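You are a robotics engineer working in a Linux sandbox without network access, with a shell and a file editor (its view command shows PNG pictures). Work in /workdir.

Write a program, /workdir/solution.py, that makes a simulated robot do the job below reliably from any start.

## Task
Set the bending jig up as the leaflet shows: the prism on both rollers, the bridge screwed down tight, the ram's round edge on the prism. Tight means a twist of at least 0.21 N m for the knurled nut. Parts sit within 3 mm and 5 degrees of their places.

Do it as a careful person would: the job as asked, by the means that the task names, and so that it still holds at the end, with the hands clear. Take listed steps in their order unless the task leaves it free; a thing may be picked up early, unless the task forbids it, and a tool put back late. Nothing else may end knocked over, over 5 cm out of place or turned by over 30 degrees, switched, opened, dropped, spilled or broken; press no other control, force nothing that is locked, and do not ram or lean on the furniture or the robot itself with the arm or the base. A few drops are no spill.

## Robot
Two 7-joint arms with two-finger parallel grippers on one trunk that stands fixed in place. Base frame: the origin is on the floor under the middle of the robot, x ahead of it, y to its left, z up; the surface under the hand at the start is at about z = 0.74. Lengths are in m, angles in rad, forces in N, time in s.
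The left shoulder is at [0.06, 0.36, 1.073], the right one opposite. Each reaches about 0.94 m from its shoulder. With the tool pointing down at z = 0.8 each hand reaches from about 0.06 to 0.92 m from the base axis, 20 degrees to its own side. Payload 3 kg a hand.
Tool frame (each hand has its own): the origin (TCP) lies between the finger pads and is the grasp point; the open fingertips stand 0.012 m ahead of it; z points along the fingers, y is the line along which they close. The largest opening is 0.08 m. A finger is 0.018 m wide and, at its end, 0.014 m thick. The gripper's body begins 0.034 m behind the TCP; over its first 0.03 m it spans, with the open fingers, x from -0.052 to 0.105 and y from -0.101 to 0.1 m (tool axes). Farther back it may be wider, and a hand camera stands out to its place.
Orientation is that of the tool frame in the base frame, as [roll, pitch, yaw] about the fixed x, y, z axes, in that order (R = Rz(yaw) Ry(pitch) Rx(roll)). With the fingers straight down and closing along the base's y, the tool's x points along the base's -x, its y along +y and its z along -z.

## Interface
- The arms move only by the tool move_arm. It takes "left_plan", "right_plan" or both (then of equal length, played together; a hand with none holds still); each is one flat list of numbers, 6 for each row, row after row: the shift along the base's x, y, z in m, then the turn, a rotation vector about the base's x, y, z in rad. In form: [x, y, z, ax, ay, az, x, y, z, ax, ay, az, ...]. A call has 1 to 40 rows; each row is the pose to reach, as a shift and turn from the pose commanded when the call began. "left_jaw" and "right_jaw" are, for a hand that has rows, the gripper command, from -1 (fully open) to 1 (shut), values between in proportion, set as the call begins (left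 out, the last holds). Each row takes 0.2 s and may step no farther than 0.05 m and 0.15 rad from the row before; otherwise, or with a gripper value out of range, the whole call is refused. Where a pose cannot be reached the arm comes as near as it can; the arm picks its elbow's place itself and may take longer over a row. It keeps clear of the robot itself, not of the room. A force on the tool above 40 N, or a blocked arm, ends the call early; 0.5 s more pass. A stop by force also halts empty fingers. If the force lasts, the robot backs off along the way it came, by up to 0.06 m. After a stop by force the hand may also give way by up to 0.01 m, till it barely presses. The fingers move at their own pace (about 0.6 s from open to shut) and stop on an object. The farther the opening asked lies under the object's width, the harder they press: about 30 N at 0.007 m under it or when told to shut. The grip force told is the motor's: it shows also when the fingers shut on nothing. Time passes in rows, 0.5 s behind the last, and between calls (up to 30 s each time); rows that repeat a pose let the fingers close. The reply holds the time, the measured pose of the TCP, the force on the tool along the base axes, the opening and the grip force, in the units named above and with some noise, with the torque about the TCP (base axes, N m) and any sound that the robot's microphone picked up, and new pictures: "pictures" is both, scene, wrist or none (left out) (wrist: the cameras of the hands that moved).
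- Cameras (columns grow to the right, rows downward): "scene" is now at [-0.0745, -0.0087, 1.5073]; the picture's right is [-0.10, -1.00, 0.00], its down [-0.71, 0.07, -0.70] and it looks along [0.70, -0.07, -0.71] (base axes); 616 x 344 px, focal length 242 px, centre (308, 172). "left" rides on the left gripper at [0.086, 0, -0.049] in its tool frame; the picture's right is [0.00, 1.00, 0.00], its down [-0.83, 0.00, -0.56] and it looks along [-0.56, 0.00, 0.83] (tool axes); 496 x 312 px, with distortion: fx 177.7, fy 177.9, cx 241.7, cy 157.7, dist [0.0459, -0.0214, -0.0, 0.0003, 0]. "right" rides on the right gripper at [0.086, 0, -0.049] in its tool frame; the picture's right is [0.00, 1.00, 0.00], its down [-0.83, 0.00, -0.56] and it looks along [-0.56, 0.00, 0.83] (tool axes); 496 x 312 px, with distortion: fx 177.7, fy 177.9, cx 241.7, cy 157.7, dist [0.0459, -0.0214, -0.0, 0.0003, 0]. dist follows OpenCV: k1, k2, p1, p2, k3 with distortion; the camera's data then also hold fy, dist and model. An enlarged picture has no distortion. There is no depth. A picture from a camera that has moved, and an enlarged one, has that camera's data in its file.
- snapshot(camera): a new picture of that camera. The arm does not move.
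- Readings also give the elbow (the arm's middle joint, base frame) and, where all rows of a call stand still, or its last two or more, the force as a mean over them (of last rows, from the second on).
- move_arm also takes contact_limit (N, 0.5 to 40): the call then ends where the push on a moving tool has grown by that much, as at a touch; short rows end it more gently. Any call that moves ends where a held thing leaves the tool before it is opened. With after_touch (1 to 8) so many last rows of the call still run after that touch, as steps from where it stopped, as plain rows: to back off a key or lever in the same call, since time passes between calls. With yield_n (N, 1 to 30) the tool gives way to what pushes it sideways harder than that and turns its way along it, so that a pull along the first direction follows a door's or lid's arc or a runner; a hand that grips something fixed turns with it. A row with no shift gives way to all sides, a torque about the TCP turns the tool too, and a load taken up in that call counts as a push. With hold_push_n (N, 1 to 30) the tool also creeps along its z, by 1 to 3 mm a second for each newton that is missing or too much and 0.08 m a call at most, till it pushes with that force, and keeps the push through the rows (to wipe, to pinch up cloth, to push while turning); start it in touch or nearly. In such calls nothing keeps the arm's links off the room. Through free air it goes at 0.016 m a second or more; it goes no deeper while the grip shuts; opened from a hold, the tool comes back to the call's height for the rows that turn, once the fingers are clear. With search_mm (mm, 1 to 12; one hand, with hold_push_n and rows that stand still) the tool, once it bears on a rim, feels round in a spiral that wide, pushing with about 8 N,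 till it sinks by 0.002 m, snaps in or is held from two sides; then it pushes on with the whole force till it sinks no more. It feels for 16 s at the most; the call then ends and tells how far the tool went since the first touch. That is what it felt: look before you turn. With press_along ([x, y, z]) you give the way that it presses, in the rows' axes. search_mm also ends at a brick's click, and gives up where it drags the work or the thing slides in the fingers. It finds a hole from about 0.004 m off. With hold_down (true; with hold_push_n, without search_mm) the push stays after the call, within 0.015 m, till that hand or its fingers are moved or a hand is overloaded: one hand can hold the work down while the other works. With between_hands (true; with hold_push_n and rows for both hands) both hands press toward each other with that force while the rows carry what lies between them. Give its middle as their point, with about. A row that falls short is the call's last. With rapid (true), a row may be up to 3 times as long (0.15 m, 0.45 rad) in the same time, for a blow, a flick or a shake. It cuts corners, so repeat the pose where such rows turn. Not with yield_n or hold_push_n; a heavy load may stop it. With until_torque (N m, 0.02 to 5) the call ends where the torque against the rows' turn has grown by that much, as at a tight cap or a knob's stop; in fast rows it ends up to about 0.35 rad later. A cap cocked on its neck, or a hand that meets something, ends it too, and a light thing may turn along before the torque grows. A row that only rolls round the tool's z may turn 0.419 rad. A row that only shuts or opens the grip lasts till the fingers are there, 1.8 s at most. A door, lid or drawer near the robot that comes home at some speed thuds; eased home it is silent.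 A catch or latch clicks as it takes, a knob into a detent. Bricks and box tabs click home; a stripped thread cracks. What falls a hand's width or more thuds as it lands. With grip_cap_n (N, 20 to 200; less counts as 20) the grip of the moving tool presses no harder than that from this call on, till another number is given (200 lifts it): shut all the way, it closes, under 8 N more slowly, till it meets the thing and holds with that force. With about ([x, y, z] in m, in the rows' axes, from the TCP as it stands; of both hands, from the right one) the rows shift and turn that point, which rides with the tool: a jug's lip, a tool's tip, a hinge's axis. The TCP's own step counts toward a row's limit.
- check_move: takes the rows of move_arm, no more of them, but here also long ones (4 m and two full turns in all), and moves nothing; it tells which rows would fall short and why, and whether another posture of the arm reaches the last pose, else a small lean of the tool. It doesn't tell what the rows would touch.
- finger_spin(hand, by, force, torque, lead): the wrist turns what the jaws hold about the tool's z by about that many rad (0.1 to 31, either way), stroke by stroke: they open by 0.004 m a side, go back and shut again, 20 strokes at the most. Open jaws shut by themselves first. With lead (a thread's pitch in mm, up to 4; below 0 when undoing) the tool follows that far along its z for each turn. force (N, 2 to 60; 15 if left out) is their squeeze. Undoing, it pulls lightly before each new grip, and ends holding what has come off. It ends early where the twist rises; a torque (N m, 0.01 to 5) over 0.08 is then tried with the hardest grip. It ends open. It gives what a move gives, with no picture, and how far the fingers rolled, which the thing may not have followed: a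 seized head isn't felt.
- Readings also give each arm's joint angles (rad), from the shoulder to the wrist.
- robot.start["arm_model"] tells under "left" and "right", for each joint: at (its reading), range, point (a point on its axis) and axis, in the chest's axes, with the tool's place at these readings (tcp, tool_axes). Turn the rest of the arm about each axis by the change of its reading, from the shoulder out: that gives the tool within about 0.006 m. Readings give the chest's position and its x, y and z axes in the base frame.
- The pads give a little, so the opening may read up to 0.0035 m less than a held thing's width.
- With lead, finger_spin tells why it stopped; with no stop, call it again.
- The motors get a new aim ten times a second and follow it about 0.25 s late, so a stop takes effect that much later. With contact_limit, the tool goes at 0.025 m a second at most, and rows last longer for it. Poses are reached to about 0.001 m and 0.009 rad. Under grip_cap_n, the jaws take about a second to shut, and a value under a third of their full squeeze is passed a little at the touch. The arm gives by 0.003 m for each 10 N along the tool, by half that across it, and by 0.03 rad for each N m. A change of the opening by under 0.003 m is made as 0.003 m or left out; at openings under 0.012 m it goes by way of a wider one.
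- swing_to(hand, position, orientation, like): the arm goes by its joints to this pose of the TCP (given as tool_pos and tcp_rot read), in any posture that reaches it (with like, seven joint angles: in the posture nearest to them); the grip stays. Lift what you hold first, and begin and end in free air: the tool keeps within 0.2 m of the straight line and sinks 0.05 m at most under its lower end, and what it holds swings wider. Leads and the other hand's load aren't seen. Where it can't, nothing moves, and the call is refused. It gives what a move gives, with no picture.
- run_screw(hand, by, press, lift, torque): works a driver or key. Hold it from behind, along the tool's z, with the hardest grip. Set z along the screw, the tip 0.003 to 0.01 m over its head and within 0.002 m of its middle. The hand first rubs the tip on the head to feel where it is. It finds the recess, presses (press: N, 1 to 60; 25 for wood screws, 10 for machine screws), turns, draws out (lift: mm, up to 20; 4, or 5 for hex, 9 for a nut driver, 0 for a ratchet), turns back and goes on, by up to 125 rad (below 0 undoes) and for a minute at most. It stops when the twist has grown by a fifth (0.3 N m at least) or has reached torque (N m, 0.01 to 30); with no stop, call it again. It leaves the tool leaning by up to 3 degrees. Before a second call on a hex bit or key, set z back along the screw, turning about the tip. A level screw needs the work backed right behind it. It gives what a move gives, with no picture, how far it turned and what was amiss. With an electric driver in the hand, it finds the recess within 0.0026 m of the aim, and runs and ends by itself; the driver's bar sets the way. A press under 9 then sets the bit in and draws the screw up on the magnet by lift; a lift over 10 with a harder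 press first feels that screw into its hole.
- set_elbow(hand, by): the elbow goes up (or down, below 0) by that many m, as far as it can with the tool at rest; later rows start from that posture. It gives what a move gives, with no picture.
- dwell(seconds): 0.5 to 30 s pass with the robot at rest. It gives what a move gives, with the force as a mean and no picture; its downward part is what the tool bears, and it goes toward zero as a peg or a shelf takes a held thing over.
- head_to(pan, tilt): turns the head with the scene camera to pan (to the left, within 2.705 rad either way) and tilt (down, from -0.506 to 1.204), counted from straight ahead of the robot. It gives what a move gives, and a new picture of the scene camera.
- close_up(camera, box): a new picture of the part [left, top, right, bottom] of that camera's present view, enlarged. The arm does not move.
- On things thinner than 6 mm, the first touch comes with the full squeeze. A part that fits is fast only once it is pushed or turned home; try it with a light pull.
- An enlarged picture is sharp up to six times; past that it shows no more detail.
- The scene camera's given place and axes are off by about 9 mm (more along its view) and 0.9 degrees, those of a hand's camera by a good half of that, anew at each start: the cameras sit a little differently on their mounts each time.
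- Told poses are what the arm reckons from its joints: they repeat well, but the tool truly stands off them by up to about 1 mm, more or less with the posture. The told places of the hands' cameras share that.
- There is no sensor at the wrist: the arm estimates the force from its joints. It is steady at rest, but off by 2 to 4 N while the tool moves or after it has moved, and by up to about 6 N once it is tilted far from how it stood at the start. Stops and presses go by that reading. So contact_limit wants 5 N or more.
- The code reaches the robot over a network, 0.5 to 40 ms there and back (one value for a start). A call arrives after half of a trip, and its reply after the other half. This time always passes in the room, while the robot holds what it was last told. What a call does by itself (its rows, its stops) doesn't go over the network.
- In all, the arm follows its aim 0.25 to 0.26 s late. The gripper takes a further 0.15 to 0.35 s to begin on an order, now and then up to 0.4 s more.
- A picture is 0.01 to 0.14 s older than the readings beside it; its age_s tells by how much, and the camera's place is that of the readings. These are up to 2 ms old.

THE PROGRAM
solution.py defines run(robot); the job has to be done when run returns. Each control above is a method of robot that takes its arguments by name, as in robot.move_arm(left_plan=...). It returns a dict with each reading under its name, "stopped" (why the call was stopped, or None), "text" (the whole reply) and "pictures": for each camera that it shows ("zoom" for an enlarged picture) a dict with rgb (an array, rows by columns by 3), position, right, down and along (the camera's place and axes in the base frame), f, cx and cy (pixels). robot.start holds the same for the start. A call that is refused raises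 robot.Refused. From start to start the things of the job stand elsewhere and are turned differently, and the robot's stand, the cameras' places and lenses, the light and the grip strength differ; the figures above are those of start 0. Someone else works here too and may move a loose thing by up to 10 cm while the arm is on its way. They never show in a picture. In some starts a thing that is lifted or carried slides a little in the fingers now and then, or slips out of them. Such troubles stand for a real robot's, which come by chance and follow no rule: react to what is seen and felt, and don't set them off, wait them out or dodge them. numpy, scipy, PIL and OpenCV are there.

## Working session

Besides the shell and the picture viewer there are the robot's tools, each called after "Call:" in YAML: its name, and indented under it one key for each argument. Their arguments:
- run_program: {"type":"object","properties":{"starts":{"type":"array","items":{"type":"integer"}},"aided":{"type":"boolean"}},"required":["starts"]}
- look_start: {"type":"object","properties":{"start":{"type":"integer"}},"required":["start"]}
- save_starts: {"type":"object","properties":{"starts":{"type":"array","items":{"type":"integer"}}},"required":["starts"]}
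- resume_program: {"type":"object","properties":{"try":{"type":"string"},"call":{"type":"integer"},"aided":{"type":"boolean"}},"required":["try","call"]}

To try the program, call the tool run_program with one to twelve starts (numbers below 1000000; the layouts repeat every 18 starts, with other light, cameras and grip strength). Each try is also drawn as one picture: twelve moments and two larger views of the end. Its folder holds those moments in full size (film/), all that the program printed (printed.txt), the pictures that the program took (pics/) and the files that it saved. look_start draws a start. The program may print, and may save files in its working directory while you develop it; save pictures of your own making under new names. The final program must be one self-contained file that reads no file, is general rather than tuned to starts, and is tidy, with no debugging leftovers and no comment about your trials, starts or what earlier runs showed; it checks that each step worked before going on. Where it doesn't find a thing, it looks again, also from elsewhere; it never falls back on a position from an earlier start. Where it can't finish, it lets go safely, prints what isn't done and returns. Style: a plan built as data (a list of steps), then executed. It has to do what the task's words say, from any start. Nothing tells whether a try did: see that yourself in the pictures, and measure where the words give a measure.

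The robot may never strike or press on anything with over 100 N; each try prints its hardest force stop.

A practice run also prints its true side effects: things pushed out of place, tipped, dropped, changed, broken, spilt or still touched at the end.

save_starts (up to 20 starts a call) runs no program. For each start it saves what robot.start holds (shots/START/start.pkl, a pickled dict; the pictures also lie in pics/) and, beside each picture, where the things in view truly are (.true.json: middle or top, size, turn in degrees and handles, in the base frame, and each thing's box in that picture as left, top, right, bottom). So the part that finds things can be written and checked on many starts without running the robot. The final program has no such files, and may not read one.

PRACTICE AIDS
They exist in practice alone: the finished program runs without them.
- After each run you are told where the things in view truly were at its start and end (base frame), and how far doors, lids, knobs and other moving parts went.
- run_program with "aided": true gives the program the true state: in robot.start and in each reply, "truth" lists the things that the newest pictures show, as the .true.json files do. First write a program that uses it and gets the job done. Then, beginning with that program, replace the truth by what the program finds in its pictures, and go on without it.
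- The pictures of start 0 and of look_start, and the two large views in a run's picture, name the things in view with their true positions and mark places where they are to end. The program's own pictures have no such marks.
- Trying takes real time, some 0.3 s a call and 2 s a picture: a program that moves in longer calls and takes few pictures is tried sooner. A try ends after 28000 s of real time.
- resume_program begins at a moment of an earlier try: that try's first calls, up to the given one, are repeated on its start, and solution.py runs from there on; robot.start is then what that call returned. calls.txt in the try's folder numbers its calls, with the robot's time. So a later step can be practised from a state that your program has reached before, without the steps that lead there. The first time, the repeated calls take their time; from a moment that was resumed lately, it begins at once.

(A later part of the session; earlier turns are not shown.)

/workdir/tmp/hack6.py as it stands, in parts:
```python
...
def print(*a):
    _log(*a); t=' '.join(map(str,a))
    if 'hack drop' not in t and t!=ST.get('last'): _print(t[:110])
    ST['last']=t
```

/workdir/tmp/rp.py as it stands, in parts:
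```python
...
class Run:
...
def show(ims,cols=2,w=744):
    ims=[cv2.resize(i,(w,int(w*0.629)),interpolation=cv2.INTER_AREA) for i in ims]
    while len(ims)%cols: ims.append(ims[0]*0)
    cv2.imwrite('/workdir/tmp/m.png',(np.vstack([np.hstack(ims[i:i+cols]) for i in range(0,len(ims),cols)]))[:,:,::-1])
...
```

Call:
run_program:
  starts: [187,188,189,190,191,192,193,194,195,196,197,198]

```text
start 187: the program ran to its end; ended at 652 s after 344 calls; force stops 0; side effects: none; picture: runs/052_start187/film.png
truly, at the start (base frame, m): support roller middle [0.676, 0.234, 0.761], turned -81.0 degrees; support roller middle [0.686, 0.174, 0.761], turned -81.0 degrees; concrete prism middle [0.625, -0.239, 0.76], turned -38.0 degrees; blue bridge middle [0.461, -0.289, 0.749], turned 37.0 degrees; loading ram middle [0.768, -0.218, 0.75], turned 62.0 degrees; knurled nut middle [0.431, 0.034, 0.747], turned 140.0 degrees; knurled nut middle [0.661, 0.092, 0.747], turned -124.0 degrees; parts board middle [0.716, 0.209, 0.75], turned -81.0 degrees; wooden holder middle [0.693, -0.35, 0.754], turned -90.0 degrees; bending jig base middle [0.658, -0.06, 0.81], turned -90.0 degrees
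truly, at the end (base frame, m): support roller middle [0.661, -0.009, 0.784], turned -124.0 degrees; support roller middle [0.659, -0.11, 0.78], turned -90.0 degrees; concrete prism middle [0.625, -0.239, 0.76], turned -38.0 degrees; blue bridge middle [0.461, -0.289, 0.749], turned 37.0 degrees; loading ram middle [0.5, 0.178, 0.75], turned 90.0 degrees; knurled nut middle [0.431, 0.034, 0.747], turned 140.0 degrees; knurled nut middle [0.661, 0.092, 0.747], turned -124.0 degrees; wooden holder middle [0.693, -0.35, 0.754], turned -90.0 degrees
bring the parts within reach: the ram didn't come up (stopped in row 7 (right hand): the held thing left the t
lay the right roller in its saddle: the left arm stopped on its way (stopped in row 10 (left hand): the held t
lay the left roller in its saddle: the roller isn't where it was
lay the left roller in its saddle: no roller is in sight
lay the left roller in its saddle: the roller isn't where it was
lay the left roller in its saddle: no roller is in sight
lay the left roller in its saddle: no roller is in sight
lay the left roller in its saddle: no roller is in sight
lay the left roller in its saddle: no roller is in sight
lay the left roller in its saddle: no roller is in sight
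Not done: lay the left roller in its saddle; lay the prism on the rollers; set the bridge on the posts; set a

start 188: the program ran to its end; ended at 560 s after 364 calls; force stops 0; side effects: none; picture: runs/052_start188/film.png
truly, at the start (base frame, m): support roller middle [0.689, 0.294, 0.761], turned -89.0 degrees; support roller middle [0.69, 0.233, 0.761], turned -89.0 degrees; concrete prism middle [0.599, -0.202, 0.76], turned 32.0 degrees; blue bridge middle [0.781, -0.147, 0.749], turned 57.0 degrees; loading ram middle [0.569, -0.064, 0.75], turned 59.0 degrees; knurled nut middle [0.533, 0.306, 0.747], turned 119.0 degrees; knurled nut middle [0.851, 0.27, 0.747], turned -29.0 degrees; parts board middle [0.725, 0.264, 0.75], turned -89.0 degrees; wooden holder middle [0.743, -0.25, 0.754], turned -90.0 degrees; bending jig base middle [0.708, 0.04, 0.81], turned -90.0 degrees
truly, at the end (base frame, m): concrete prism middle [0.707, 0.04, 0.805], turned 90.0 degrees; blue bridge middle [0.707, 0.04, 0.854], turned 90.0 degrees; loading ram middle [0.707, 0.039, 0.863], turned -90.0 degrees; knurled nut middle [0.756, 0.04, 0.87], turned 63.0 degrees; knurled nut middle [0.66, 0.04, 0.87], turned -90.0 degrees
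The jig is set up.

start 189: the program ran to its end; ended at 584 s after 357 calls; force stops 0; side effects: none; picture: runs/052_start189/film.png
truly, at the start (base frame, m): support roller middle [0.7, 0.343, 0.761], turned -90.0 degrees; support roller middle [0.7, 0.282, 0.761], turned -90.0 degrees; concrete prism middle [0.629, -0.151, 0.76], turned 98.0 degrees; blue bridge middle [0.804, -0.114, 0.749], turned -96.0 degrees; loading ram middle [0.529, -0.093, 0.75], turned -45.0 degrees; knurled nut middle [0.587, 0.162, 0.747], turned 35.0 degrees; knurled nut middle [0.609, 0.412, 0.747], turned -28.0 degrees; wooden holder middle [0.743, -0.2, 0.754], turned -90.0 degrees; parts board middle [0.735, 0.312, 0.75], turned -90.0 degrees; bending jig base middle [0.708, 0.09, 0.81], turned -90.0 degrees
truly, at the end (base frame, m): support roller middle [0.708, 0.04, 0.78], turned -90.0 degrees; support roller middle [0.708, 0.14, 0.78], turned -90.0 degrees; concrete prism middle [0.708, 0.09, 0.805], turned 90.0 degrees; blue bridge middle [0.707, 0.09, 0.854], turned -90.0 degrees; loading ram middle [0.707, 0.09, 0.863], turned 90.0 degrees; knurled nut middle [0.66, 0.09, 0.87], turned -10.0 degrees; knurled nut middle [0.756, 0.09, 0.87], turned -71.0 degrees
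The jig is set up.

start 190: the program ran to its end; ended at 880 s after 486 calls; force stops 0; side effects: none; picture: runs/052_start190/film.png
truly, at the start (base frame, m): support roller middle [0.645, 0.287, 0.761], turned -103.0 degrees; support roller middle [0.632, 0.227, 0.761], turned -103.0 degrees; concrete prism middle [0.498, -0.177, 0.76], turned 72.0 degrees; blue bridge middle [0.633, -0.182, 0.749], turned 80.0 degrees; loading ram middle [0.668, -0.413, 0.75], turned 95.0 degrees; knurled nut middle [0.462, 0.264, 0.747], turned -79.0 degrees; knurled nut middle [0.712, 0.119, 0.747], turned -12.0 degrees; parts board middle [0.673, 0.249, 0.75], turned -103.0 degrees; wooden holder middle [0.693, -0.3, 0.754], turned -90.0 degrees; bending jig base middle [0.658, -0.01, 0.81], turned -90.0 degrees; leaflet middle [0.91, 0.015, 0.873], turned -94.0 degrees
truly, at the end (base frame, m): support roller middle [0.657, -0.06, 0.78], turned -89.0 degrees; support roller middle [0.655, 0.04, 0.78], turned -89.0 degrees; concrete prism middle [0.656, -0.01, 0.805], turned 91.0 degrees; blue bridge middle [0.656, -0.01, 0.854], turned -89.0 degrees; loading ram middle [0.656, -0.01, 0.863], turned 91.0 degrees; knurled nut middle [0.608, -0.011, 0.87], turned -66.0 degrees; knurled nut middle [0.704, -0.009, 0.87], turned 13.0 degrees; wooden holder middle [0.693, -0.3, 0.754], turned -90.0 degrees; parts board middle [0.673, 0.248, 0.75], turned -102.0 degrees
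set a nut on the far post: the nut didn't come up (stopped in row 7 (left hand): the held thing left the tool;
screw the near nut tight: the jig has shifted
stand the ram on the prism: the ram didn't come up (stopped in row 6 (right hand): the held thing left the too
The jig is set up.

start 191: the program ran to its end; ended at 538 s after 305 calls; force stops 0; side effects: none; picture: runs/052_start191/film.png
truly, at the start (base frame, m): support roller middle [0.689, 0.335, 0.761], turned -104.0 degrees; support roller middle [0.674, 0.275, 0.761], turned -104.0 degrees; concrete prism middle [0.792, 0.023, 0.76], turned 111.0 degrees; blue bridge middle [0.716, -0.121, 0.749], turned -76.0 degrees; loading ram middle [0.597, -0.335, 0.75], turned -39.0 degrees; knurled nut middle [0.537, 0.05, 0.747], turned 152.0 degrees; knurled nut middle [0.544, 0.228, 0.747], turned 129.0 degrees; wooden holder middle [0.693, -0.25, 0.754], turned -90.0 degrees; bending jig base middle [0.658, 0.04, 0.81], turned -90.0 degrees; parts board middle [0.715, 0.297, 0.75], turned -104.0 degrees; leaflet middle [0.957, 0.06, 0.873], turned -90.0 degrees
truly, at the end (base frame, m): support roller middle [0.658, -0.01, 0.78], turned -90.0 degrees; support roller middle [0.656, 0.145, 0.745], turned 89.0 degrees; concrete prism middle [0.461, -0.081, 0.76], turned 135.0 degrees; blue bridge middle [0.716, -0.121, 0.749], turned -76.0 degrees; loading ram middle [0.597, -0.335, 0.75], turned -39.0 degrees; knurled nut middle [0.537, 0.05, 0.747], turned 152.0 degrees; knurled nut middle [0.544, 0.228, 0.747], turned 129.0 degrees
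lay the left roller in its saddle: the roller didn't come up (stopped in row 6 (left hand): the held thing lef
lay the left roller in its saddle: the roller isn't where it was
lay the left roller in its saddle: no roller is in sight
lay the left roller in its saddle: no roller is in sight
lay the left roller in its saddle: no roller is in sight
lay the left roller in its saddle: no roller is in sight
lay the left roller in its saddle: no roller is in sight
lay the left roller in its saddle: no roller is in sight
Not done: lay the left roller in its saddle; lay the prism on the rollers; set the bridge on the posts; set a

start 192: the program ran to its end; ended at 648 s after 402 calls; force stops 0; side effects: none; picture: runs/052_start192/film.png
truly, at the start (base frame, m): support roller middle [0.581, 0.282, 0.761], turned -100.0 degrees; support roller middle [0.57, 0.221, 0.761], turned -100.0 degrees; concrete prism middle [0.532, -0.251, 0.76], turned 116.0 degrees; blue bridge middle [0.694, -0.14, 0.749], turned -122.0 degrees; loading ram middle [0.93, -0.233, 0.75], turned 86.0 degrees; knurled nut middle [0.671, 0.407, 0.747], turned 116.0 degrees; knurled nut middle [0.666, 0.316, 0.749], turned 47.0 degrees; parts board middle [0.61, 0.246, 0.75], turned -100.0 degrees; bending jig base middle [0.708, 0.04, 0.81], turned -90.0 degrees; wooden holder middle [0.743, -0.25, 0.754], turned -90.0 degrees; leaflet middle [0.955, 0.164, 0.873], turned -74.0 degrees
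truly, at the end (base frame, m): support roller middle [0.708, -0.01, 0.78], turned -90.0 degrees; support roller middle [0.708, 0.089, 0.78], turned -90.0 degrees; concrete prism middle [0.707, 0.04, 0.805], turned -90.0 degrees; blue bridge middle [0.708, 0.04, 0.854], turned -90.0 degrees; loading ram middle [0.708, 0.04, 0.863], turned 90.0 degrees; knurled nut middle [0.756, 0.04, 0.87], turned 64.0 degrees; knurled nut middle [0.66, 0.04, 0.87], turned -29.0 degrees; parts board middle [0.609, 0.245, 0.75], turned -100.0 degrees
The jig is set up.

start 193: the program ran to its end; ended at 632 s after 398 calls; force stops 0; side effects: none; picture: runs/052_start193/film.png
truly, at the start (base frame, m): support roller middle [0.639, 0.202, 0.761], turned -111.0 degrees; support roller middle [0.618, 0.144, 0.761], turned -111.0 degrees; concrete prism middle [0.418, -0.047, 0.76], turned 154.0 degrees; blue bridge middle [0.737, -0.137, 0.749], turned -160.0 degrees; loading ram middle [0.453, -0.319, 0.75], turned -176.0 degrees; knurled nut middle [0.521, 0.054, 0.747], turned 125.0 degrees; knurled nut middle [0.688, 0.019, 0.747], turned -96.0 degrees; parts board middle [0.661, 0.161, 0.75], turned -111.0 degrees; bending jig base middle [0.608, -0.11, 0.81], turned -90.0 degrees; wooden holder middle [0.643, -0.4, 0.754], turned -90.0 degrees
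truly, at the end (base frame, m): support roller middle [0.608, -0.16, 0.78], turned -90.0 degrees; support roller middle [0.608, -0.061, 0.78], turned -90.0 degrees; concrete prism middle [0.608, -0.111, 0.805], turned -90.0 degrees; blue bridge middle [0.607, -0.111, 0.854], turned -90.0 degrees; loading ram middle [0.608, -0.111, 0.863], turned -90.0 degrees; knurled nut middle [0.56, -0.11, 0.87], turned 80.0 degrees; knurled nut middle [0.656, -0.111, 0.87], turned -109.0 degrees; wooden holder middle [0.643, -0.4, 0.754], turned -90.0 degrees
The jig is set up.

start 194: the program ran to its end; ended at 576 s after 369 calls; force stops 0; side effects: none; picture: runs/052_start194/film.png
truly, at the start (base frame, m): support roller middle [0.731, 0.316, 0.761], turned -98.0 degrees; support roller middle [0.722, 0.255, 0.761], turned -98.0 degrees; concrete prism middle [0.506, -0.096, 0.76], turned 123.0 degrees; blue bridge middle [0.864, -0.192, 0.749], turned -3.0 degrees; loading ram middle [0.639, -0.319, 0.75], turned -131.0 degrees; knurled nut middle [0.831, 0.114, 0.747], turned 177.0 degrees; knurled nut middle [0.604, 0.397, 0.747], turned -58.0 degrees; parts board middle [0.761, 0.281, 0.75], turned -98.0 degrees; wooden holder middle [0.743, -0.25, 0.754], turned -90.0 degrees; bending jig base middle [0.708, 0.04, 0.81], turned -90.0 degrees
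truly, at the end (base frame, m): support roller middle [0.708, -0.01, 0.78], turned -90.0 degrees; support roller middle [0.708, 0.09, 0.78], turned -90.0 degrees; concrete prism middle [0.708, 0.04, 0.805], turned 90.0 degrees; blue bridge middle [0.708, 0.04, 0.854], turned -90.0 degrees; loading ram middle [0.708, 0.041, 0.863], turned 90.0 degrees; knurled nut middle [0.66, 0.04, 0.87], turned 140.0 degrees; knurled nut middle [0.756, 0.04, 0.87], turned -94.0 degrees
The jig is set up.

start 195: the program ran to its end; ended at 816 s after 419 calls; force stops 0; side effects: none; picture: runs/052_start195/film.png
truly, at the start (base frame, m): support roller middle [0.717, 0.264, 0.761], turned -76.0 degrees; support roller middle [0.732, 0.205, 0.761], turned -76.0 degrees; concrete prism middle [0.543, -0.241, 0.76], turned -88.0 degrees; blue bridge middle [0.572, -0.057, 0.749], turned 17.0 degrees; loading ram middle [0.744, -0.391, 0.75], turned -13.0 degrees; knurled nut middle [0.811, -0.046, 0.747], turned 163.0 degrees; knurled nut middle [0.507, 0.163, 0.747], turned 148.0 degrees; wooden holder middle [0.743, -0.3, 0.754], turned -90.0 degrees; parts board middle [0.759, 0.243, 0.75], turned -76.0 degrees; bending jig base middle [0.708, -0.01, 0.81], turned -90.0 degrees; leaflet middle [0.983, 0.078, 0.873], turned -95.0 degrees
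truly, at the end (base frame, m): support roller middle [0.707, -0.06, 0.78], turned -90.0 degrees; support roller middle [0.707, 0.04, 0.78], turned -90.0 degrees; concrete prism middle [0.707, -0.01, 0.805], turned -90.0 degrees; blue bridge middle [0.708, -0.011, 0.854], turned 90.0 degrees; loading ram middle [0.708, -0.01, 0.863], turned 90.0 degrees; knurled nut middle [0.756, -0.011, 0.87], turned 175.0 degrees; knurled nut middle [0.66, -0.01, 0.87], turned 119.0 degrees
lay the prism on the rollers: the right arm stopped on its way (stopped in row 5 (right hand): the held thing 
stand the ram on the prism: the ram didn't come up (stopped in row 6 (right hand): the held thing left the too
The jig is set up.

start 196: the program ran to its end; ended at 618 s after 379 calls; force stops 0; side effects: none; picture: runs/052_start196/film.png
truly, at the start (base frame, m): support roller middle [0.603, 0.331, 0.761], turned -111.0 degrees; support roller middle [0.581, 0.274, 0.761], turned -111.0 degrees; concrete prism middle [0.489, 0.086, 0.76], turned -161.0 degrees; blue bridge middle [0.474, -0.129, 0.749], turned -161.0 degrees; loading ram middle [0.683, -0.126, 0.75], turned -103.0 degrees; knurled nut middle [0.886, 0.315, 0.747], turned 1.0 degrees; knurled nut middle [0.672, 0.274, 0.755], turned -7.0 degrees; parts board middle [0.625, 0.29, 0.75], turned -111.0 degrees; bending jig base middle [0.708, 0.04, 0.81], turned -90.0 degrees; wooden holder middle [0.743, -0.25, 0.754], turned -90.0 degrees; leaflet middle [0.935, 0.01, 0.873], turned -99.0 degrees
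truly, at the end (base frame, m): support roller middle [0.708, -0.011, 0.78], turned -90.0 degrees; support roller middle [0.708, 0.089, 0.78], turned -90.0 degrees; concrete prism middle [0.707, 0.041, 0.805], turned 90.0 degrees; blue bridge middle [0.707, 0.04, 0.854], turned -90.0 degrees; loading ram middle [0.707, 0.04, 0.863], turned 90.0 degrees; knurled nut middle [0.66, 0.04, 0.87], turned -41.0 degrees; knurled nut middle [0.756, 0.04, 0.87], turned -94.0 degrees; parts board middle [0.625, 0.29, 0.75], turned -110.0 degrees
lay the prism on the rollers: the prism doesn't show well
The jig is set up.

start 197: the program ran to its end; ended at 634 s after 407 calls; force stops 0; side effects: none; picture: runs/052_start197/film.png
truly, at the start (base frame, m): support roller middle [0.577, 0.252, 0.761], turned -91.0 degrees; support roller middle [0.576, 0.191, 0.761], turned -91.0 degrees; concrete prism middle [0.436, 0.056, 0.76], turned 107.0 degrees; blue bridge middle [0.407, -0.238, 0.749], turned 50.0 degrees; loading ram middle [0.509, -0.366, 0.75], turned -119.0 degrees; knurled nut middle [0.695, 0.28, 0.751], turned -84.0 degrees; knurled nut middle [0.433, 0.202, 0.747], turned 128.0 degrees; wooden holder middle [0.643, -0.3, 0.754], turned -90.0 degrees; parts board middle [0.612, 0.221, 0.75], turned -91.0 degrees; bending jig base middle [0.608, -0.01, 0.81], turned -90.0 degrees; leaflet middle [0.852, -0.054, 0.873], turned -105.0 degrees
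truly, at the end (base frame, m): support roller middle [0.607, -0.06, 0.78], turned -90.0 degrees; support roller middle [0.608, 0.04, 0.78], turned -90.0 degrees; concrete prism middle [0.607, -0.01, 0.805], turned 90.0 degrees; blue bridge middle [0.607, -0.01, 0.854], turned 90.0 degrees; loading ram middle [0.607, -0.011, 0.863], turned 90.0 degrees; knurled nut middle [0.559, -0.01, 0.87], turned -131.0 degrees; knurled nut middle [0.655, -0.01, 0.87], turned 110.0 degrees; wooden holder middle [0.643, -0.3, 0.754], turned -90.0 degrees; parts board middle [0.612, 0.223, 0.75], turned -91.0 degrees
stand the ram on the prism: the ram didn't come up (stopped in row 6 (right hand): the held thing left the too
The jig is set up.

start 198: the program ran to its end; ended at 768 s after 478 calls; force stops 0; side effects: none; picture: runs/052_start198/film.png
truly, at the start (base frame, m): support roller middle [0.646, 0.282, 0.761], turned -101.0 degrees; support roller middle [0.635, 0.222, 0.761], turned -101.0 degrees; concrete prism middle [0.63, -0.34, 0.76], turned 69.0 degrees; blue bridge middle [0.751, -0.205, 0.749], turned 106.0 degrees; loading ram middle [0.535, -0.081, 0.75], turned -71.0 degrees; knurled nut middle [0.53, 0.081, 0.747], turned -88.0 degrees; knurled nut middle [0.815, 0.137, 0.747], turned 62.0 degrees; parts board middle [0.675, 0.245, 0.75], turned -101.0 degrees; wooden holder middle [0.793, -0.3, 0.754], turned -90.0 degrees; bending jig base middle [0.758, -0.01, 0.81], turned -90.0 degrees
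truly, at the end (base frame, m): support roller middle [0.759, -0.06, 0.78], turned -90.0 degrees; support roller middle [0.759, 0.04, 0.78], turned -90.0 degrees; concrete prism middle [0.758, -0.01, 0.805], turned 91.0 degrees; blue bridge middle [0.758, -0.01, 0.854], turned 90.0 degrees; loading ram middle [0.758, -0.01, 0.863], turned 90.0 degrees; knurled nut middle [0.806, -0.01, 0.87], turned -114.0 degrees; knurled nut middle [0.71, -0.01, 0.87], turned 15.0 degrees
The jig is set up.
```

```bash
cd /workdir; awk '/left the tool/{f=1} f' runs/052_start191/trace.txt | grep -v "force on the tool" | cut -c1-170 | head -70; echo ======; awk '/=== lay the right roller/{f=1} f' runs/052_start187/trace.txt | grep -v "force on the tool" | cut -c1-170 | head -90
```

```text
   [77 t=151] STOP stopped in row 6 (left hand): the held thing left the tool; the commanded pose is now the 
  77  151  move False {} rows 7 at [672.5, 275.7, 827.4] yaw -15 lean 0 short 12.0 mm 0.00 F [-0.8  1.   0.4] T [-0.31 -0.13  0.11] q [ 0.3   0.57 -0.16  1.95  0.15  0.63
lay the left roller in its saddle: the roller didn't come up (stopped in row 6 (left hand): the held thing left the tool; the commanded pose is now the measured one)
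  77  151 recover > 
  81  160  check_jig [0.88] jig [659.0, 40.7, 810.0] yaw -90 tilt 0  
  86  160  survey 
      board [715.7, 295.0, 750.0] yaw -104 tilt 0 
      holder [693.5, -251.1, 754.0] yaw 89 tilt 0 
      prism [459.4, -79.9, 760.0] yaw 135 tilt 0 
      bridge [716.7, -121.4, 749.0] yaw 103 tilt 0 
      ram [596.0, -335.8, 749.7] yaw -39 tilt 84 
      nut [544.1, 228.4, 747.5] yaw 0 tilt 0 
      nut [536.2, 50.6, 747.5] yaw 0 tilt 0 
      roller [658.7, 147.2, 745.0] yaw 89 tilt 0  (cpu 14)
  86  160 recover done (cpu 16)
  86  160 ===== lay the left roller in its saddle
  86  160 choose_grip NONE 
  86  160 study > 
lay the left roller in its saddle: the roller isn't where it was
  88  181 recover > 
  91  187  check_jig [0.87] jig [659.0, 40.7, 810.0] yaw -90 tilt 0  
 113  226   relax [-0.333 -0.429 -0.038  2.651 -0.019  0.922 -0.358] wanted [-0.36 -0.43 -0.01  2.65 -0.01  0.92 -0.37] 
 127  240  survey 
      board [716.1, 294.0, 750.0] yaw -104 tilt 0 
      holder [693.3, -251.1, 754.0] yaw 89 tilt 0 
      prism [459.4, -79.9, 760.0] yaw 135 tilt 0 
      bridge [717.1, -121.6, 749.0] yaw 103 tilt 0 
      ram [596.0, -335.8, 749.7] yaw -39 tilt 84 
      nut [544.1, 228.3, 747.5] yaw 0 tilt 0 
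      nut [536.0, 50.8, 747.5] yaw 0 tilt 0  (cpu 21)
 127  240 recover done (cpu 24)
 127  240 ===== lay the left roller in its saddle
lay the left roller in its saddle: no roller is in sight
 127  240 recover > 
 129  245  check_jig [0.85] jig [659.0, 40.7, 810.0] yaw -90 tilt 0  
 160  296  survey 
      board [716.1, 294.0, 750.0] yaw -104 tilt 0 
      holder [693.4, -251.1, 754.0] yaw 89 tilt 0 
      prism [459.4, -80.0, 760.0] yaw 135 tilt 0 
      bridge [717.0, -121.8, 749.0] yaw 103 tilt 0 
      ram [595.9, -335.8, 749.7] yaw -39 tilt 84 
      nut [544.2, 228.3, 747.5] yaw 0 tilt 0 
      nut [536.0, 50.8, 747.5] yaw 0 tilt 0  (cpu 22)
 160  296 recover done (cpu 24)
 160  296 ===== lay the left roller in its saddle
lay the left roller in its saddle: no roller is in sight
 160  296 recover > 
 162  300  check_jig [0.87] jig [659.0, 40.7, 810.0] yaw -90 tilt 0  
 194  354  survey 
      board [716.1, 294.0, 750.0] yaw -104 tilt 0 
      holder [693.4, -251.1, 754.0] yaw 89 tilt 0 
      prism [459.4, -80.0, 760.0] yaw 135 tilt 0 
      bridge [717.2, -121.7, 749.0] yaw 103 tilt 0 
      ram [595.9, -335.8, 749.7] yaw -39 tilt 84 
      nut [544.2, 228.3, 747.5] yaw 0 tilt 0 
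      nut [536.7, 50.8, 747.5] yaw 0 tilt 0  (cpu 25)
 194  354 recover done (cpu 27)
 194  354 ===== lay the left roller in its saddle
lay the left roller in its saddle: no roller is in sight
 194  354 recover > 
 198  362  relax [-0.342 -0.433 -0.026  2.655 -0.017  0.918 -0.356] wanted [-0.36 -0.43 -0.01  2.65 -0.01  0.92 -0.37] 
 199  362  check_jig [0.88] jig [659.0, 40.7, 810.0] yaw -90 tilt 0  
 222  402   relax [-0.346 -0.431 -0.023  2.655 -0.014  0.92  -0.36 ] wanted [-0.36 -0.43 -0.01  2.65 -0.01  0.92 -0.37] 
 233  417  survey 
      board [715.8, 294.6, 750.0] yaw -104 tilt 0 
      holder [693.5, -251.1, 754.0] yaw 89 tilt 0 
      prism [459.4, -79.9, 760.0] yaw 135 tilt 0 
      bridge [717.3, -121.6, 749.0] yaw 103 tilt 0 
      ram [596.0, -335.8, 749.7] yaw -39 tilt 84 
      nut [544.2, 228.4, 747.5] yaw 0 tilt 0 
======
  69  156 ===== lay the right roller in its saddle
  69  156 choose_grip left [675.3, 232.3, 769.3] yaw 9 lean 0 > [658.1, -109.3, 788.3] yaw 0 lean 0 op 30  
  73  167  measure True [0.97] roller [676.1, 234.4, 761.1] yaw 99 tilt 0  
  73  167 hover True 
  76  171  measure True [0.9, 0.99] roller [675.9, 234.8, 761.6] yaw 99 tilt 0  
  80  175  measure_load [1.0] [-0.3, 0.1, 13.8, 127.0, 127.2, 0.3]  
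  80  175 take True gap 8.5 
   [81 t=178] STOP stopped in row 10 (left hand): the held thing left the tool; the commanded pose is now the
   [81 t=178] HEARD thud
  81  178   move False {} rows 16 at [660.0, -65.9, 889.5] yaw 1 lean 0 short 88.0 mm 0.02 F [-0.5  1.5  0.1] T [-0.13 -0.06 -0.11] q [ 0.7   0.79 -0.11  1.36  0.09  1.  
lay the right roller in its saddle: the left arm stopped on its way (stopped in row 10 (left hand): the held thing left the tool; the commanded pose is now the measured o
  81  178 recover > 
  85  186  check_jig [0.86] jig [658.1, -59.3, 810.0] yaw -90 tilt 0  
  99  209  survey 
      board [714.1, 209.1, 750.0] yaw -81 tilt 0 
      holder [694.2, -348.0, 754.0] yaw 90 tilt 0 
      prism [625.4, -237.6, 760.0] yaw 143 tilt 0 
      bridge [463.0, -287.4, 749.0] yaw 37 tilt 0 
      ram [500.2, 176.1, 749.7] yaw 90 tilt 84 
      nut [432.9, 33.1, 747.5] yaw -0 tilt 0 
      nut [661.4, 91.0, 747.5] yaw 0 tilt 0 
      roller [683.8, 175.2, 760.8] yaw 99 tilt 0 
      roller [673.6, -46.5, 760.8] yaw 80 tilt 0  (cpu 17)
  99  209 recover done (cpu 19)
  99  209 ===== lay the right roller in its saddle
  99  209 choose_grip left [683.8, 175.2, 769.3] yaw 9 lean 0 > [657.7, -110.3, 788.3] yaw -0 lean 0 op 30  
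 102  213  measure True [0.9] roller [685.3, 177.1, 761.1] yaw 99 tilt 0  
 102  213 hover True 
 105  217  measure True [0.9, 1.0] roller [684.8, 177.3, 761.9] yaw 99 tilt 0  
 109  221  measure_load [1.0] [-0.6, 0.1, 13.0, 126.9, 127.5, 0.1]  
 109  221 take True gap 8.5 
 112  225   measure_load [0.96] [-0.3, 0.1, 12.7, -127.0, -127.5, 0.1]  
 112  225   measure_jig [0.91, 0.82] d [-0.3, 0.2, 1.0, 0.1, 0.0, -0.1]  tool [657.0, -110.4, 813.3] yaw 0 lean 0 
 114  227   measure_load [0.97] [-0.2, 0.1, 12.7, -127.0, -127.5, 0.1]  
 114  227   measure_jig [0.92, 0.81] d [0.0, -0.0, 1.4, 0.1, 0.0, -0.1]  tool [657.0, -109.9, 801.3] yaw -0 lean 0 
 115  229  aim [657.3, -110.4, 788.8] yaw 0 lean 0 
 117  232  move False {'contact_limit': 8.0} rows 9 at [657.9, -110.3, 788.3] yaw -0 lean 0 short 3.7 mm 0.00 F [-0.3  0.9  0.1] T [-0.11  0.12  0.13] q [ 0.75  1.06 -0.1
 117  232 insert [657.9, -110.3, 788.3] yaw -0 lean 0 F [-0.3  0.9  0.1] 
 122  236  measure_jig [0.85, 0.94] d [-0.5, 0.2, 0.9, 0.1, -0.0, -0.1]  tool [658.0, -110.1, 838.0] yaw -0 lean 0 
 122  236  misfit 1.2 mm 1.1 deg [ 0.  -0.3  1.1] sup [0.85, 0.85] 
 122  236 inspect True  
 122  236 ===== lay the left roller in its saddle
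 122  236 choose_grip NONE 
 122  236 study > 
 126  248  relax [-0.347 -0.429 -0.024  2.651 -0.01   0.923 -0.365] wanted [-0.36 -0.43 -0.01  2.65 -0.01  0.92 -0.37] 
lay the left roller in its saddle: the roller isn't where it was
 128  252 recover > 
 132  260  check_jig [0.85] jig [658.3, -58.9, 810.0] yaw -90 tilt 0  
 160  312  survey 
      board [714.1, 209.6, 750.0] yaw -81 tilt 0 
      holder [694.2, -348.1, 754.0] yaw 90 tilt 0 
      prism [626.3, -238.1, 760.0] yaw 143 tilt 0 
      bridge [463.9, -288.4, 749.0] yaw 37 tilt 0 
      ram [500.3, 176.0, 749.7] yaw 90 tilt 84 
      nut [432.9, 33.1, 747.5] yaw -0 tilt 0 
      nut [661.4, 91.0, 747.5] yaw 0 tilt 0  (cpu 23)
 160  312 recover done (cpu 26)
 160  312 ===== lay the left roller in its saddle
lay the left roller in its saddle: no roller is in sight
 160  312 recover > 
 162  316  check_jig [0.84] jig [658.3, -58.9, 810.0] yaw -90 tilt 0  
 176  346  survey 
      board [714.0, 209.3, 750.0] yaw -81 tilt 0 
      holder [694.2, -347.9, 754.0] yaw 90 tilt 0 
      prism [626.3, -238.1, 760.0] yaw 143 tilt 0 
      bridge [463.9, -288.4, 749.0] yaw 38 tilt 0 
      ram [500.3, 176.0, 749.7] yaw 90 tilt 84 
      nut [433.1, 33.1, 747.5] yaw 0 tilt 0 
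      nut [661.4, 90.9, 747.5] yaw 0 tilt 0 
      roller [657.5, -33.4, 760.8] yaw 83 tilt 0  (cpu 20)
 176  346 recover done (cpu 23)
 176  346 ===== lay the left roller in its saddle
 176  346 choose_grip NONE 
 176  346 study > 
lay the left roller in its saddle: the roller isn't where it was
 179  356 recover > 
 182  362  check_jig [0.85] jig [658.3, -58.9, 810.0] yaw -90 tilt 0  
 213  416  survey 
      board [714.1, 209.8, 750.0] yaw -81 tilt 0 
      holder [694.2, -348.0, 754.0] yaw 90 tilt 0 
      prism [626.3, -238.2, 760.0] yaw 143 tilt 0 
      bridge [462.7, -287.0, 749.0] yaw 37 tilt 0 
      ram [500.3, 176.0, 749.7] yaw 90 tilt 84 
      nut [433.1, 33.1, 747.5] yaw 0 tilt 0 
      nut [661.4, 91.0, 747.5] yaw 0 tilt 0  (cpu 24)
 213  416 recover done (cpu 27)
 213  416 ===== lay the left roller in its saddle
lay the left roller in its saddle: no roller is in sight
 213  416 recover > 
 215  420  check_jig [0.84] jig [658.3, -58.9, 810.0] yaw -90 tilt 0  
```

```bash
cd /workdir; cat src/a_geom.py
```

```text
"""Sets the bending jig up: rollers, prism, bridge, two nuts screwed tight, and the ram.

Things are found by fitting their shapes to the cameras' pictures. Grips and ways are chosen against a model of the
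table and the arms. PLAN, at the end, lists the steps; each is checked, and done anew after a mishap.
"""
import contextlib
import heapq
import itertools
from functools import cached_property, lru_cache
from typing import NamedTuple

import cv2
import numpy as np
from scipy.optimize import least_squares
from scipy.spatial import ConvexHull
from scipy.spatial.transform import Rotation

HANDS = ("left", "right")
X, Y, Z = np.eye(3)
LEVEL = 0.74
RANGE = np.array([[0.2, -0.62], [1.12, 0.62]])
deg = np.radians


# ---------------------------------------------------------------- frames

def frame(p=(0, 0, 0), R=None):
    T = np.eye(4)
    T[:3, 3] = p
    if R is not None:
        T[:3, :3] = R
    return T


def rot(vector):
    return cv2.Rodrigues(np.asarray(vector, float))[0]


def rotvec(R):
    return Rotation.from_matrix(R[:3, :3]).as_rotvec()


def turn(axis, angle):
    return frame(R=rot(np.multiply(axis, angle)))


def shift(x=0.0, y=0.0, z=0.0):
    return frame((x, y, z))


def twist(v):
    return frame(v[:3], rot(v[3:]))


def inv(T):
    return frame(-T[:3, :3].T @ T[:3, 3], T[:3, :3].T)


def apply(T, points):
    return np.asarray(points, float) @ T[:3, :3].T + T[:3, 3]


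def unit(v):
    return v / np.maximum(np.linalg.norm(v, axis=-1, keepdims=True), 1e-12)


def heading(v):
    return np.arctan2(v[1], v[0])


def angle_between(a, b):
    return np.arccos(np.clip(unit(a) @ unit(b), -1, 1))


def apart(A, B):
    """Distance and angle between two frames."""
    return np.linalg.norm(A[:3, 3] - B[:3, 3]), np.linalg.norm(rotvec(A[:3, :3] @ B[:3, :3].T))


def between(A, B, s):
    w = rotvec(B[:3, :3] @ A[:3, :3].T)
    return frame(A[:3, 3] + s * (B[:3, 3] - A[:3, 3]), rot(s * w) @ A[:3, :3])


DOWN = frame(R=np.diag([-1.0, 1.0, -1.0]))


def tool_pose(p, yaw=0.0, lean=(0, 0, 0)):
    """The tool with its fingers down, leant by a rotation vector and then turned about the vertical."""
    return frame(p, rot(yaw * Z) @ rot(lean)) @ DOWN


def yaw_and_lean(T):
    R = (T @ DOWN)[:3, :3]
    lean = unit(np.cross(Z, R[:, 2])) * angle_between(Z, R[:, 2])
    yaw = heading((rot(-lean) @ R)[:, 0])
    return yaw, rot(-yaw * Z) @ lean


def line(A, B, step=0.04):
    distance, angle = apart(A, B)
    n = int(max(distance / step, angle / 0.13)) + 1
    return [between(A, B, (i + 1) / n) for i in range(n)]


def raised(T, z):
    return shift(z=z - T[2, 3]) @ T


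# ---------------------------------------------------------------- shapes

def ring(radius, z, n=16):
    a = np.arange(n) * 2 * np.pi / n
    return np.c_[radius * np.cos(a), radius * np.sin(a), np.full(n, z)]


def corners(xs, ys, zs):
    return np.array(list(itertools.product(xs, ys, zs)), float)


class Shape:
    """Convex solids, which hide and collide, and the lines that a camera sees of them."""

    def __init__(self):
        self.solids, self.tips, self.lines, self.seams, self.circles, self.cones = [], [], [], [], [], []

    def solid(self, points, drawn=True):
        hull = ConvexHull(points)
        _, first, face = np.unique(np.round(hull.equations, 5) + 0.0, axis=0, return_index=True,
                                   return_inverse=True)
        self.solids.append((hull.equations[first], hull.points[hull.simplices]))
        self.tips.append(hull.points[hull.vertices])
        for i, (corner, others) in enumerate(zip(hull.simplices, hull.neighbors)):
            for k, j in enumerate(others):
                ends, normals = hull.points[np.delete(corner, k)], hull.equations[[i, j], :3]
                if drawn and j > i and normals[0] @ normals[1] < 0.8:
                    self.lines.append(ends)
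                elif drawn and j > i and normals[0] @ normals[1] < 0.999:
                    self.seams.append((ends, normals))
        return self

    def box(self, xs, ys, zs, drawn=True):
        return self.solid(corners(xs, ys, zs), drawn)

    def round(self, profile, at=np.eye(4), drawn=True, rims=None):
        """A convex solid of revolution about the z of `at`, from (radius, z) pairs."""
        self.solid(apply(at, np.vstack([ring(r, z) for r, z in profile])), False)
        if drawn:
            self.circles += [(at, r, z) for i, (r, z) in enumerate(profile) if rims is None or i in rims]
            self.cones += [(at, a[0], a[1], b[1]) for a, b in zip(profile, profile[1:]) if a[0] == b[0]]
        return self

    def circle(self, radius, z, at=np.eye(4)):
        self.circles.append((at, radius, z))
        return self

    def polyline(self, points):
        self.lines += [np.array(pair, float) for pair in zip(points, points[1:])]
        return self

    @cached_property
    def vertices(self):
        return np.vstack(self.tips)

    @cached_property
    def bounds(self):
        return np.array([self.vertices.min(axis=0), self.vertices.max(axis=0)])

    @cached_property
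    def middle(self):
        return self.bounds.mean(axis=0)

    @cached_property
    def hull(self):
        return corners(*self.bounds.T)

    @cached_property
    def planes(self):
        sizes = [len(p) for p, _ in self.solids]
        return np.vstack([p for p, _ in self.solids]), np.cumsum([0] + sizes[:-1])

    @cached_property
    def skin(self):
        """Points all over the surface."""
        points, step = [], max(0.003, np.ptp(self.bounds, axis=0).max() / 50)
        for a, b, c in np.vstack([t for _, t in self.solids]):
            a, b, c = max(((a, b, c), (b, c, a), (c, a, b)), key=lambda t: -np.linalg.norm(t[1] - t[2]))
            nu, nv = (int(np.linalg.norm(d) / step * 1.5) + 2 for d in (b - a, c - b))
            u, v = np.mgrid[0:1:nu * 1j, 0:1:nv * 1j].reshape(2, -1, 1)
            points.append(a + u * (b - a) + u * v * (c - b))
        points = np.vstack(points)
        return np.vstack([self.vertices, points[np.unique(np.round(points / step), axis=0, return_index=True)[1]]])

    def distance(self, points):
        """A lower bound of each point's distance; below zero inside."""
        planes, starts = self.planes
        return np.maximum.reduceat(points @ planes[:, :3].T + planes[:, 3], starts, axis=1).min(axis=1)

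    def hides(self, eye, points, inset=0.0004):
        """Which points have a solid between them and the eye."""
        planes, starts = self.planes
        near = planes[:, :3] @ eye + planes[:, 3] + inset
        far = points @ planes[:, :3].T + planes[:, 3] + inset
        t = near / np.where(near == far, 1e-12, near - far)
        enter = np.where(near > 0, np.where(far > 0, 2.0, t), 0.0)
        leave = np.where((near <= 0) & (far > 0), t, 1.0)
        return (np.maximum.reduceat(enter, starts, axis=1) < np.minimum.reduceat(leave, starts, axis=1)).any(axis=1)

    def outline(self, eye, step):
        """Points and directions of the lines that are seen from the eye."""
        lines, points, ways = list(self.lines), [], []
        lines += [ends for ends, normals in self.seams if np.prod(normals @ (eye - ends[0])) < 0]
        for at, r, z0, z1 in self.cones:
            e = apply(inv(at), eye)
            spread = np.arccos(min(1.0, r / max(np.hypot(e[0], e[1]), 1e-9)))
            for a in (heading(e) - spread, heading(e) + spread):
                lines.append(apply(at, [[r * np.cos(a), r * np.sin(a), z] for z in (z0, z1)]))
        for a, b in lines:
            n = int(np.linalg.norm(b - a) / step)
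            points.append(a + (b - a) * (np.arange(n)[:, None] + 0.5) / max(n, 1))
            ways.append(np.tile(unit(b - a), (n, 1)))
        for at, r, z in self.circles:
            rim = ring(r, z, max(6, int(2 * np.pi * r / step)))
            points.append(apply(at, rim))
            ways.append(unit(np.cross(Z, rim)) @ at[:3, :3].T)
        points, ways = np.vstack(points), np.vstack(ways)
        seen = ~self.hides(eye, points) if self.solids else np.ones(len(points), bool)
        return points[seen], ways[seen]


# ---------------------------------------------------------------- pictures

class Mount:
    """How a camera truly sits, against its told place, and the tint that it gives the table."""

    def __init__(self):
        self.pose, self.table = np.eye(4), np.zeros(3)


class View:
    """A picture with its camera's geometry, and the means to enlarge it round some points."""

    def __init__(self, picture, mount, closer=None):
        self.rgb = np.asarray(picture["rgb"])
        self.smooth = cv2.GaussianBlur(self.rgb.astype(np.float32), (0, 0), 0.7)
        axes = np.column_stack([picture[k] for k in ("right", "down", "along")])
        self.told = frame(picture["position"], Rotation.from_matrix(axes).as_matrix())
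        self.mount, self.tool, self.hand, self.closer = mount, None, [], closer
        self.focal = np.array([picture["f"], picture.get("fy", picture["f"])])
        self.centre = np.array([picture["cx"], picture["cy"]]) - 0.5
        self.dist = picture.get("dist", (0.0, 0.0))[:2]
        self.size = np.array(self.rgb.shape[1::-1])

    @property
    def pose(self):
        return self.told @ self.mount.pose

    def project(self, points):
        q = apply(inv(self.pose), points)
        xy = q[..., :2] / np.maximum(q[..., 2:], 1e-3)
        r2 = np.minimum((xy ** 2).sum(axis=-1, keepdims=True), 3.0)
        return xy * (1 + self.dist[0] * r2 + self.dist[1] * r2 ** 2) * self.focal + self.centre

    def rays(self, pixels):
        bent = xy = (np.asarray(pixels, float) - self.centre) / self.focal
        for _ in range(6):
            r2 = np.minimum((xy ** 2).sum(axis=-1, keepdims=True), 3.0)
            xy = bent / (1 + self.dist[0] * r2 + self.dist[1] * r2 ** 2)
        return np.concatenate([xy, np.ones_like(xy[..., :1])], axis=-1) @ self.pose[:3, :3].T

    def on_level(self, pixels, z):
        rays, eye = self.rays(pixels), self.pose[:3, 3]
        return eye + rays * (z - eye[2]) / np.minimum(rays[..., 2:], -1e-3)

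    def inside(self, pixels, border=2):
        return ((pixels > border) & (pixels < self.size - 1 - border)).all(axis=-1)

    def tints(self, pixels):
        """Red and blue against green, and brightness: all as logarithms, and against the table's."""
        light = np.log(self.sample(pixels) + 2)
        return light @ np.array([[1, 0, 1 / 3], [-1, -1, 1 / 3], [0, 1, 1 / 3]]) - self.mount.table

    def pixel_size(self, point):
        return max(apply(inv(self.pose), point)[2], 0.03) / self.focal[0]

    def sample(self, pixels, image=None):
        flat = pixels.astype(np.float32).reshape(len(pixels), -1, 2)
        image = self.smooth if image is None else image
        values = cv2.remap(image, flat, None, cv2.INTER_LINEAR, borderMode=cv2.BORDER_REPLICATE)
        return values.reshape(pixels.shape[:-1] + image.shape[2:])


class Camera:
    def __init__(self, robot, name):
        self.robot, self.name, self.mount = robot, name, Mount()
        self.whole = View(robot.start["pictures"][name], self.mount)
        pixels = self.whole.project(corners(np.linspace(*RANGE[:, 0], 60), np.linspace(*RANGE[:, 1], 100), (LEVEL,)))
        tints = self.whole.tints(pixels[self.whole.inside(pixels)])
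        pallor = tints[:, 0] + tints[:, 1]
        self.mount.table = np.median(tints[pallor < np.percentile(pallor, 15) + 0.05], axis=0)

    def take(self, points=None, told=None):
        """A new picture: all that the camera sees, or enlarged round the points."""
        if points is None:
            return View(self.robot.snapshot(camera=self.name)["pictures"][self.name], self.mount, self.take)
        if told is not None:
            self.whole.told = told
        full = self.whole.size
        pixels = np.clip(self.whole.project(points), 0, full)
        size = full * np.clip(((np.ptp(pixels, axis=0) + 8) / full).max(), 1 / 5, 1)
        corner = np.clip((pixels.min(axis=0) + pixels.max(axis=0) - size) / 2, 0, full - size)
        box = [int(round(v)) for v in (*corner, *(corner + size))]
        return View(self.robot.close_up(camera=self.name, box=box)["pictures"]["zoom"], self.mount, self.take)


class Thing:
    def __init__(self, kind, shape, pose):
        self.kind, self.shape, self.pose = kind, shape, pose
        self.seat, self.views, self.checked = None, [], False

    @property
    def place(self):
        return self.pose[:3, 3]

    @property
    def middle(self):
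        return apply(self.pose, self.shape.middle)

    @property
    def hull(self):
        return apply(self.pose, self.shape.hull)

    @property
    def surroundings(self):
        return self.middle + 1.3 * (self.hull - self.middle)

    @property
    def bottom(self):
        return apply(self.pose, self.shape.vertices)[:, 2].min()

    @property
    def aloft(self):
        """Whether it lies higher than anything but the jig could hold it."""
        return self.bottom > LEVEL + 0.03

    def at(self, pose):
        return Thing(self.kind, self.shape, pose)

    def distance(self, points):
        return self.shape.distance(apply(inv(self.pose), points))

    def hides(self, eye, points, inset=-0.001):
        back = inv(self.pose)
        return self.shape.hides(apply(back, eye), apply(back, points), inset)


class Seated(Thing):
    """A part that sits in the jig, and so goes with it."""

    def __init__(self, kind, jig, seat):
        self.kind, self.shape, self.jig, self.seat = kind, SHAPES[kind], jig, seat

    @property
    def pose(self):
        return self.jig.pose @ self.seat


class Edges:
    """A thing's lines in a view, and the picture's steps of colour across them."""

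    def __init__(self, view, thing, reach, screens=(), spacing=5):
        self.view, self.thing = view, thing
        eye = view.pose[:3, 3]
        self.scale = view.pixel_size(thing.place)
        points, ways = thing.shape.outline(apply(inv(thing.pose), eye), spacing * self.scale)
        world = apply(thing.pose, points)
        pixels = view.project(world)
        along = view.project(apply(thing.pose, points + 1e-4 * ways)) - pixels
        keep = view.inside(pixels, 3) & (np.linalg.norm(along, axis=1) > 0.25e-4 / self.scale)
        if thing.kind == "ram":
            keep &= world[:, 2] > LEVEL + 0.008  # steel mirrors the table, so its lowest lines don't show
        for screen in screens:
            if screen is not thing and keep.any():
                keep[keep] = ~screen.hides(eye, world[keep])
        self.points, self.pixels, along = points[keep], pixels[keep], unit(along[keep])
        self.normals = along[:, ::-1] * (1, -1)
        self.reach = int(np.clip(reach / self.scale, 3, 120))
        self.steps = np.zeros((0, 2 * self.reach + 1))
        if keep.any():
            across = np.arange(-self.reach - 1, self.reach + 2)[None, :, None] * self.normals[:, None]
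            colour = sum(view.sample(self.pixels[:, None] + across + k * along[:, None]) for k in (-1.5, 0, 1.5)) / 3
            light = 40 + colour.mean(axis=2)
            change = np.linalg.norm(colour[:, 2:] - colour[:, :-2], axis=2) / light[:, 1:-1]
            self.steps = change / (change + 0.1)

    def offsets(self):
        """How far each line has moved across itself since the picture was sampled, in pixels."""
        moved = self.view.project(apply(self.thing.pose, self.points)) - self.pixels
        return (moved * self.normals).sum(axis=1)

    def nearest(self, offsets, width):
        """The likeliest step near each offset, and its weight."""
        s = self.steps
        peak = (s[:, 1:-1] >= s[:, :-2]) & (s[:, 1:-1] > s[:, 2:]) & (s[:, 1:-1] > 0.25)
        bend = np.minimum(s[:, :-2] - 2 * s[:, 1:-1] + s[:, 2:], -1e-6)
        where = np.arange(1 - self.reach, self.reach) + np.clip(0.5 * (s[:, :-2] - s[:, 2:]) / bend, -0.5, 0.5)
        weight = peak * s[:, 1:-1] ** 2 / (1 + ((where - offsets[:, None]) / width) ** 2) ** 2
        best = np.arange(len(s)), weight.argmax(axis=1)
        return where[best], weight[best]

    def borne_out(self):
        """Which of the lines' points lie on a step of the picture."""
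        if not len(self.points):
            return []
        offsets, width = self.offsets(), max(1.2, 0.0005 / self.scale)
        where, weight = self.nearest(offsets, width)
        return (weight > 0) & (np.abs(where - offsets) < width)


def supports(edges):
    """For each view, the share of the lines that it bears out."""
    points = [np.concatenate([e.borne_out() for e in same]) for _, same in itertools.groupby(edges, lambda e: e.view)]
    return [float(p.sum() / max(len(p), 1)) for p in points]


class Freedom:
    """Ways in which a pose may change: twists in the frame `about`, scaled to what is expected."""

    def __init__(self, owner, spread, about=None):
        self.owner, self.first = owner, owner.pose.copy()
        self.about = self.first if about is None else about
        self.twists = np.diag(np.asarray(spread, float))[np.flatnonzero(spread)]
        self.value = np.zeros(len(self.twists))

    def set(self, value):
        self.value = np.array(value, float)
        self.owner.pose = self.about @ twist(self.value @ self.twists) @ inv(self.about) @ self.first


def slopes(edges, freedoms):
    """The offsets of all lines, and how they change with each freedom."""
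    base, columns = np.concatenate([e.offsets() for e in edges]), []
    for freedom in freedoms:
        value = freedom.value
        for step in 0.01 * np.eye(len(value)):
            freedom.set(value + step)
            columns.append((np.concatenate([e.offsets() for e in edges]) - base) / 0.01)
        freedom.set(value)
    return base, np.column_stack(columns)


def fit(pairs, freedoms, widths=(0.002, 0.001, 0.0005, 0.0003)):
    """Moves the poses till the lines of each (view, thing, screens) lie on the picture's; gives their edges."""
    for width in widths:
        edges = [Edges(view, thing, 3 * width, screens) for view, thing, screens in pairs]
        used = [e for e in edges if len(e.points)]
        for _ in range(4 if used else 0):
            base, J = slopes(used, freedoms)
            parts = np.split(base, np.cumsum([len(e.points) for e in used])[:-1])
            found = [e.nearest(o, max(0.8, width / e.scale)) for e, o in zip(used, parts)]
            where, weight = (np.concatenate(v) for v in zip(*found))
            value = np.concatenate([f.value for f in freedoms])
            JW = J.T * weight * 0.1
            value += np.linalg.solve(JW @ J + np.eye(len(value)), JW @ (where - base) - value)
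            for f, v in zip(freedoms, np.split(value, np.cumsum([len(f.value) for f in freedoms])[:-1])):
                f.set(v)
    return edges


def best_fit(pairs, freedom, starts, widths, least=0.0):
    """The best of some fits from within a freedom's spread; it gives up if the first has less support than `least`."""
    results = []
    for k, start in enumerate(np.random.default_rng(0).uniform(-1, 1, (starts, len(freedom.value)))):
        freedom.set(start * (k > 0))
        support = supports(fit(pairs, [freedom], widths))
        results.append((np.mean(support) - 0.004 * freedom.value @ freedom.value, freedom.value, support))
        if min(support) > 0.9 or (k == 0 and max(support) < least):
            break
    _, value, support = max(results, key=lambda r: r[0])
    freedom.set(value)
    return support
```

```bash
cd /workdir/tmp; cat data.py; cat > v1.py <<'EOF'
from rp import *
ims=[]
for name,ns in (('052_start191',(86,88)),('052_start187',(127,128))):
    r=Run(name); print(sorted(r.L)[-1],[ (n,r.L[n]['cam']) for n in r.L if ns[0]-3<=n<=ns[1]])
    for n in ns:
        if n in r.L: ims.append(r.L[n]['pic']['rgb'])
show(ims)
EOF
python3 v1.py
```

```text
import pickle,sys,glob,os
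sys.path.insert(0,'/workdir'); sys.path.insert(0,'/workdir/tmp')
import numpy as np, cv2
from dev import *
def rd(f):
    out=[]
    with open(f,'rb') as h:
        while True:
            try: out.append(pickle.load(h))
            except EOFError: return out
G=load(*sorted(glob.glob('/workdir/src/[a-y]_*.py')),'/workdir/tmp/logwrap.py')
g=type('g',(),G)
RUNS=sorted(glob.glob('/workdir/runs/01[56]_start*'))
SURVEYS=sorted(glob.glob('/workdir/runs/014_start*'))
def get(d):
    st=pickle.load(open(d+'/start.pkl','rb')); L=rd(d+'/pics.pkl')
    things=[G['true_thing'](t) for t in st['truth']]
    return st,L,things
def pv(T): return np.round(np.r_[T[:3,3]*1000,np.degrees(G['rotvec'](T))],2)
import json,re
class Lazy(dict):
    def __missing__(s,k):
        if k!='rgb': raise KeyError(k)
        s[k]=cv2.imread(s['file'])[:,:,::-1].copy(); return s[k]
def pictures(d):
    meta={e['n']:e for e in rd(d+'/pics.pkl')} if os.path.exists(d+'/pics.pkl') else {}
    ns=[int(l.split()[0]) for l in open(d+'/calls.txt') if re.search('snapshot|close_up',l)]
    fs=sorted([f for f in glob.glob(d+'/pics/*.png') if not os.path.basename(f).startswith('000_')],key=lambda f:int(os.path.basename(f).split('_')[0])); out={}
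    for n,f in zip(ns,fs):
        p=Lazy(json.load(open(f[:-3]+'json'))); p['file']=f; e=dict(meta.get(n,{}))
        for k in('position','right','down','along'): p[k]=np.array(p[k])
        cam=f[:-4].split('_')[-1]
        if cam=='zoom': cam=e.get('cam') or ('scene' if p['position'][2]>1.4 else last)
        if cam!='scene': last=cam
        e.update(n=n,pic=p,cam=cam); e.setdefault('tag',''); e.setdefault('truth',None); out[n]=e
    return out
301 [(83, 'scene'), (84, 'scene'), (85, 'scene'), (86, 'scene'), (88, 'left')]
343 [(128, 'right')]
```

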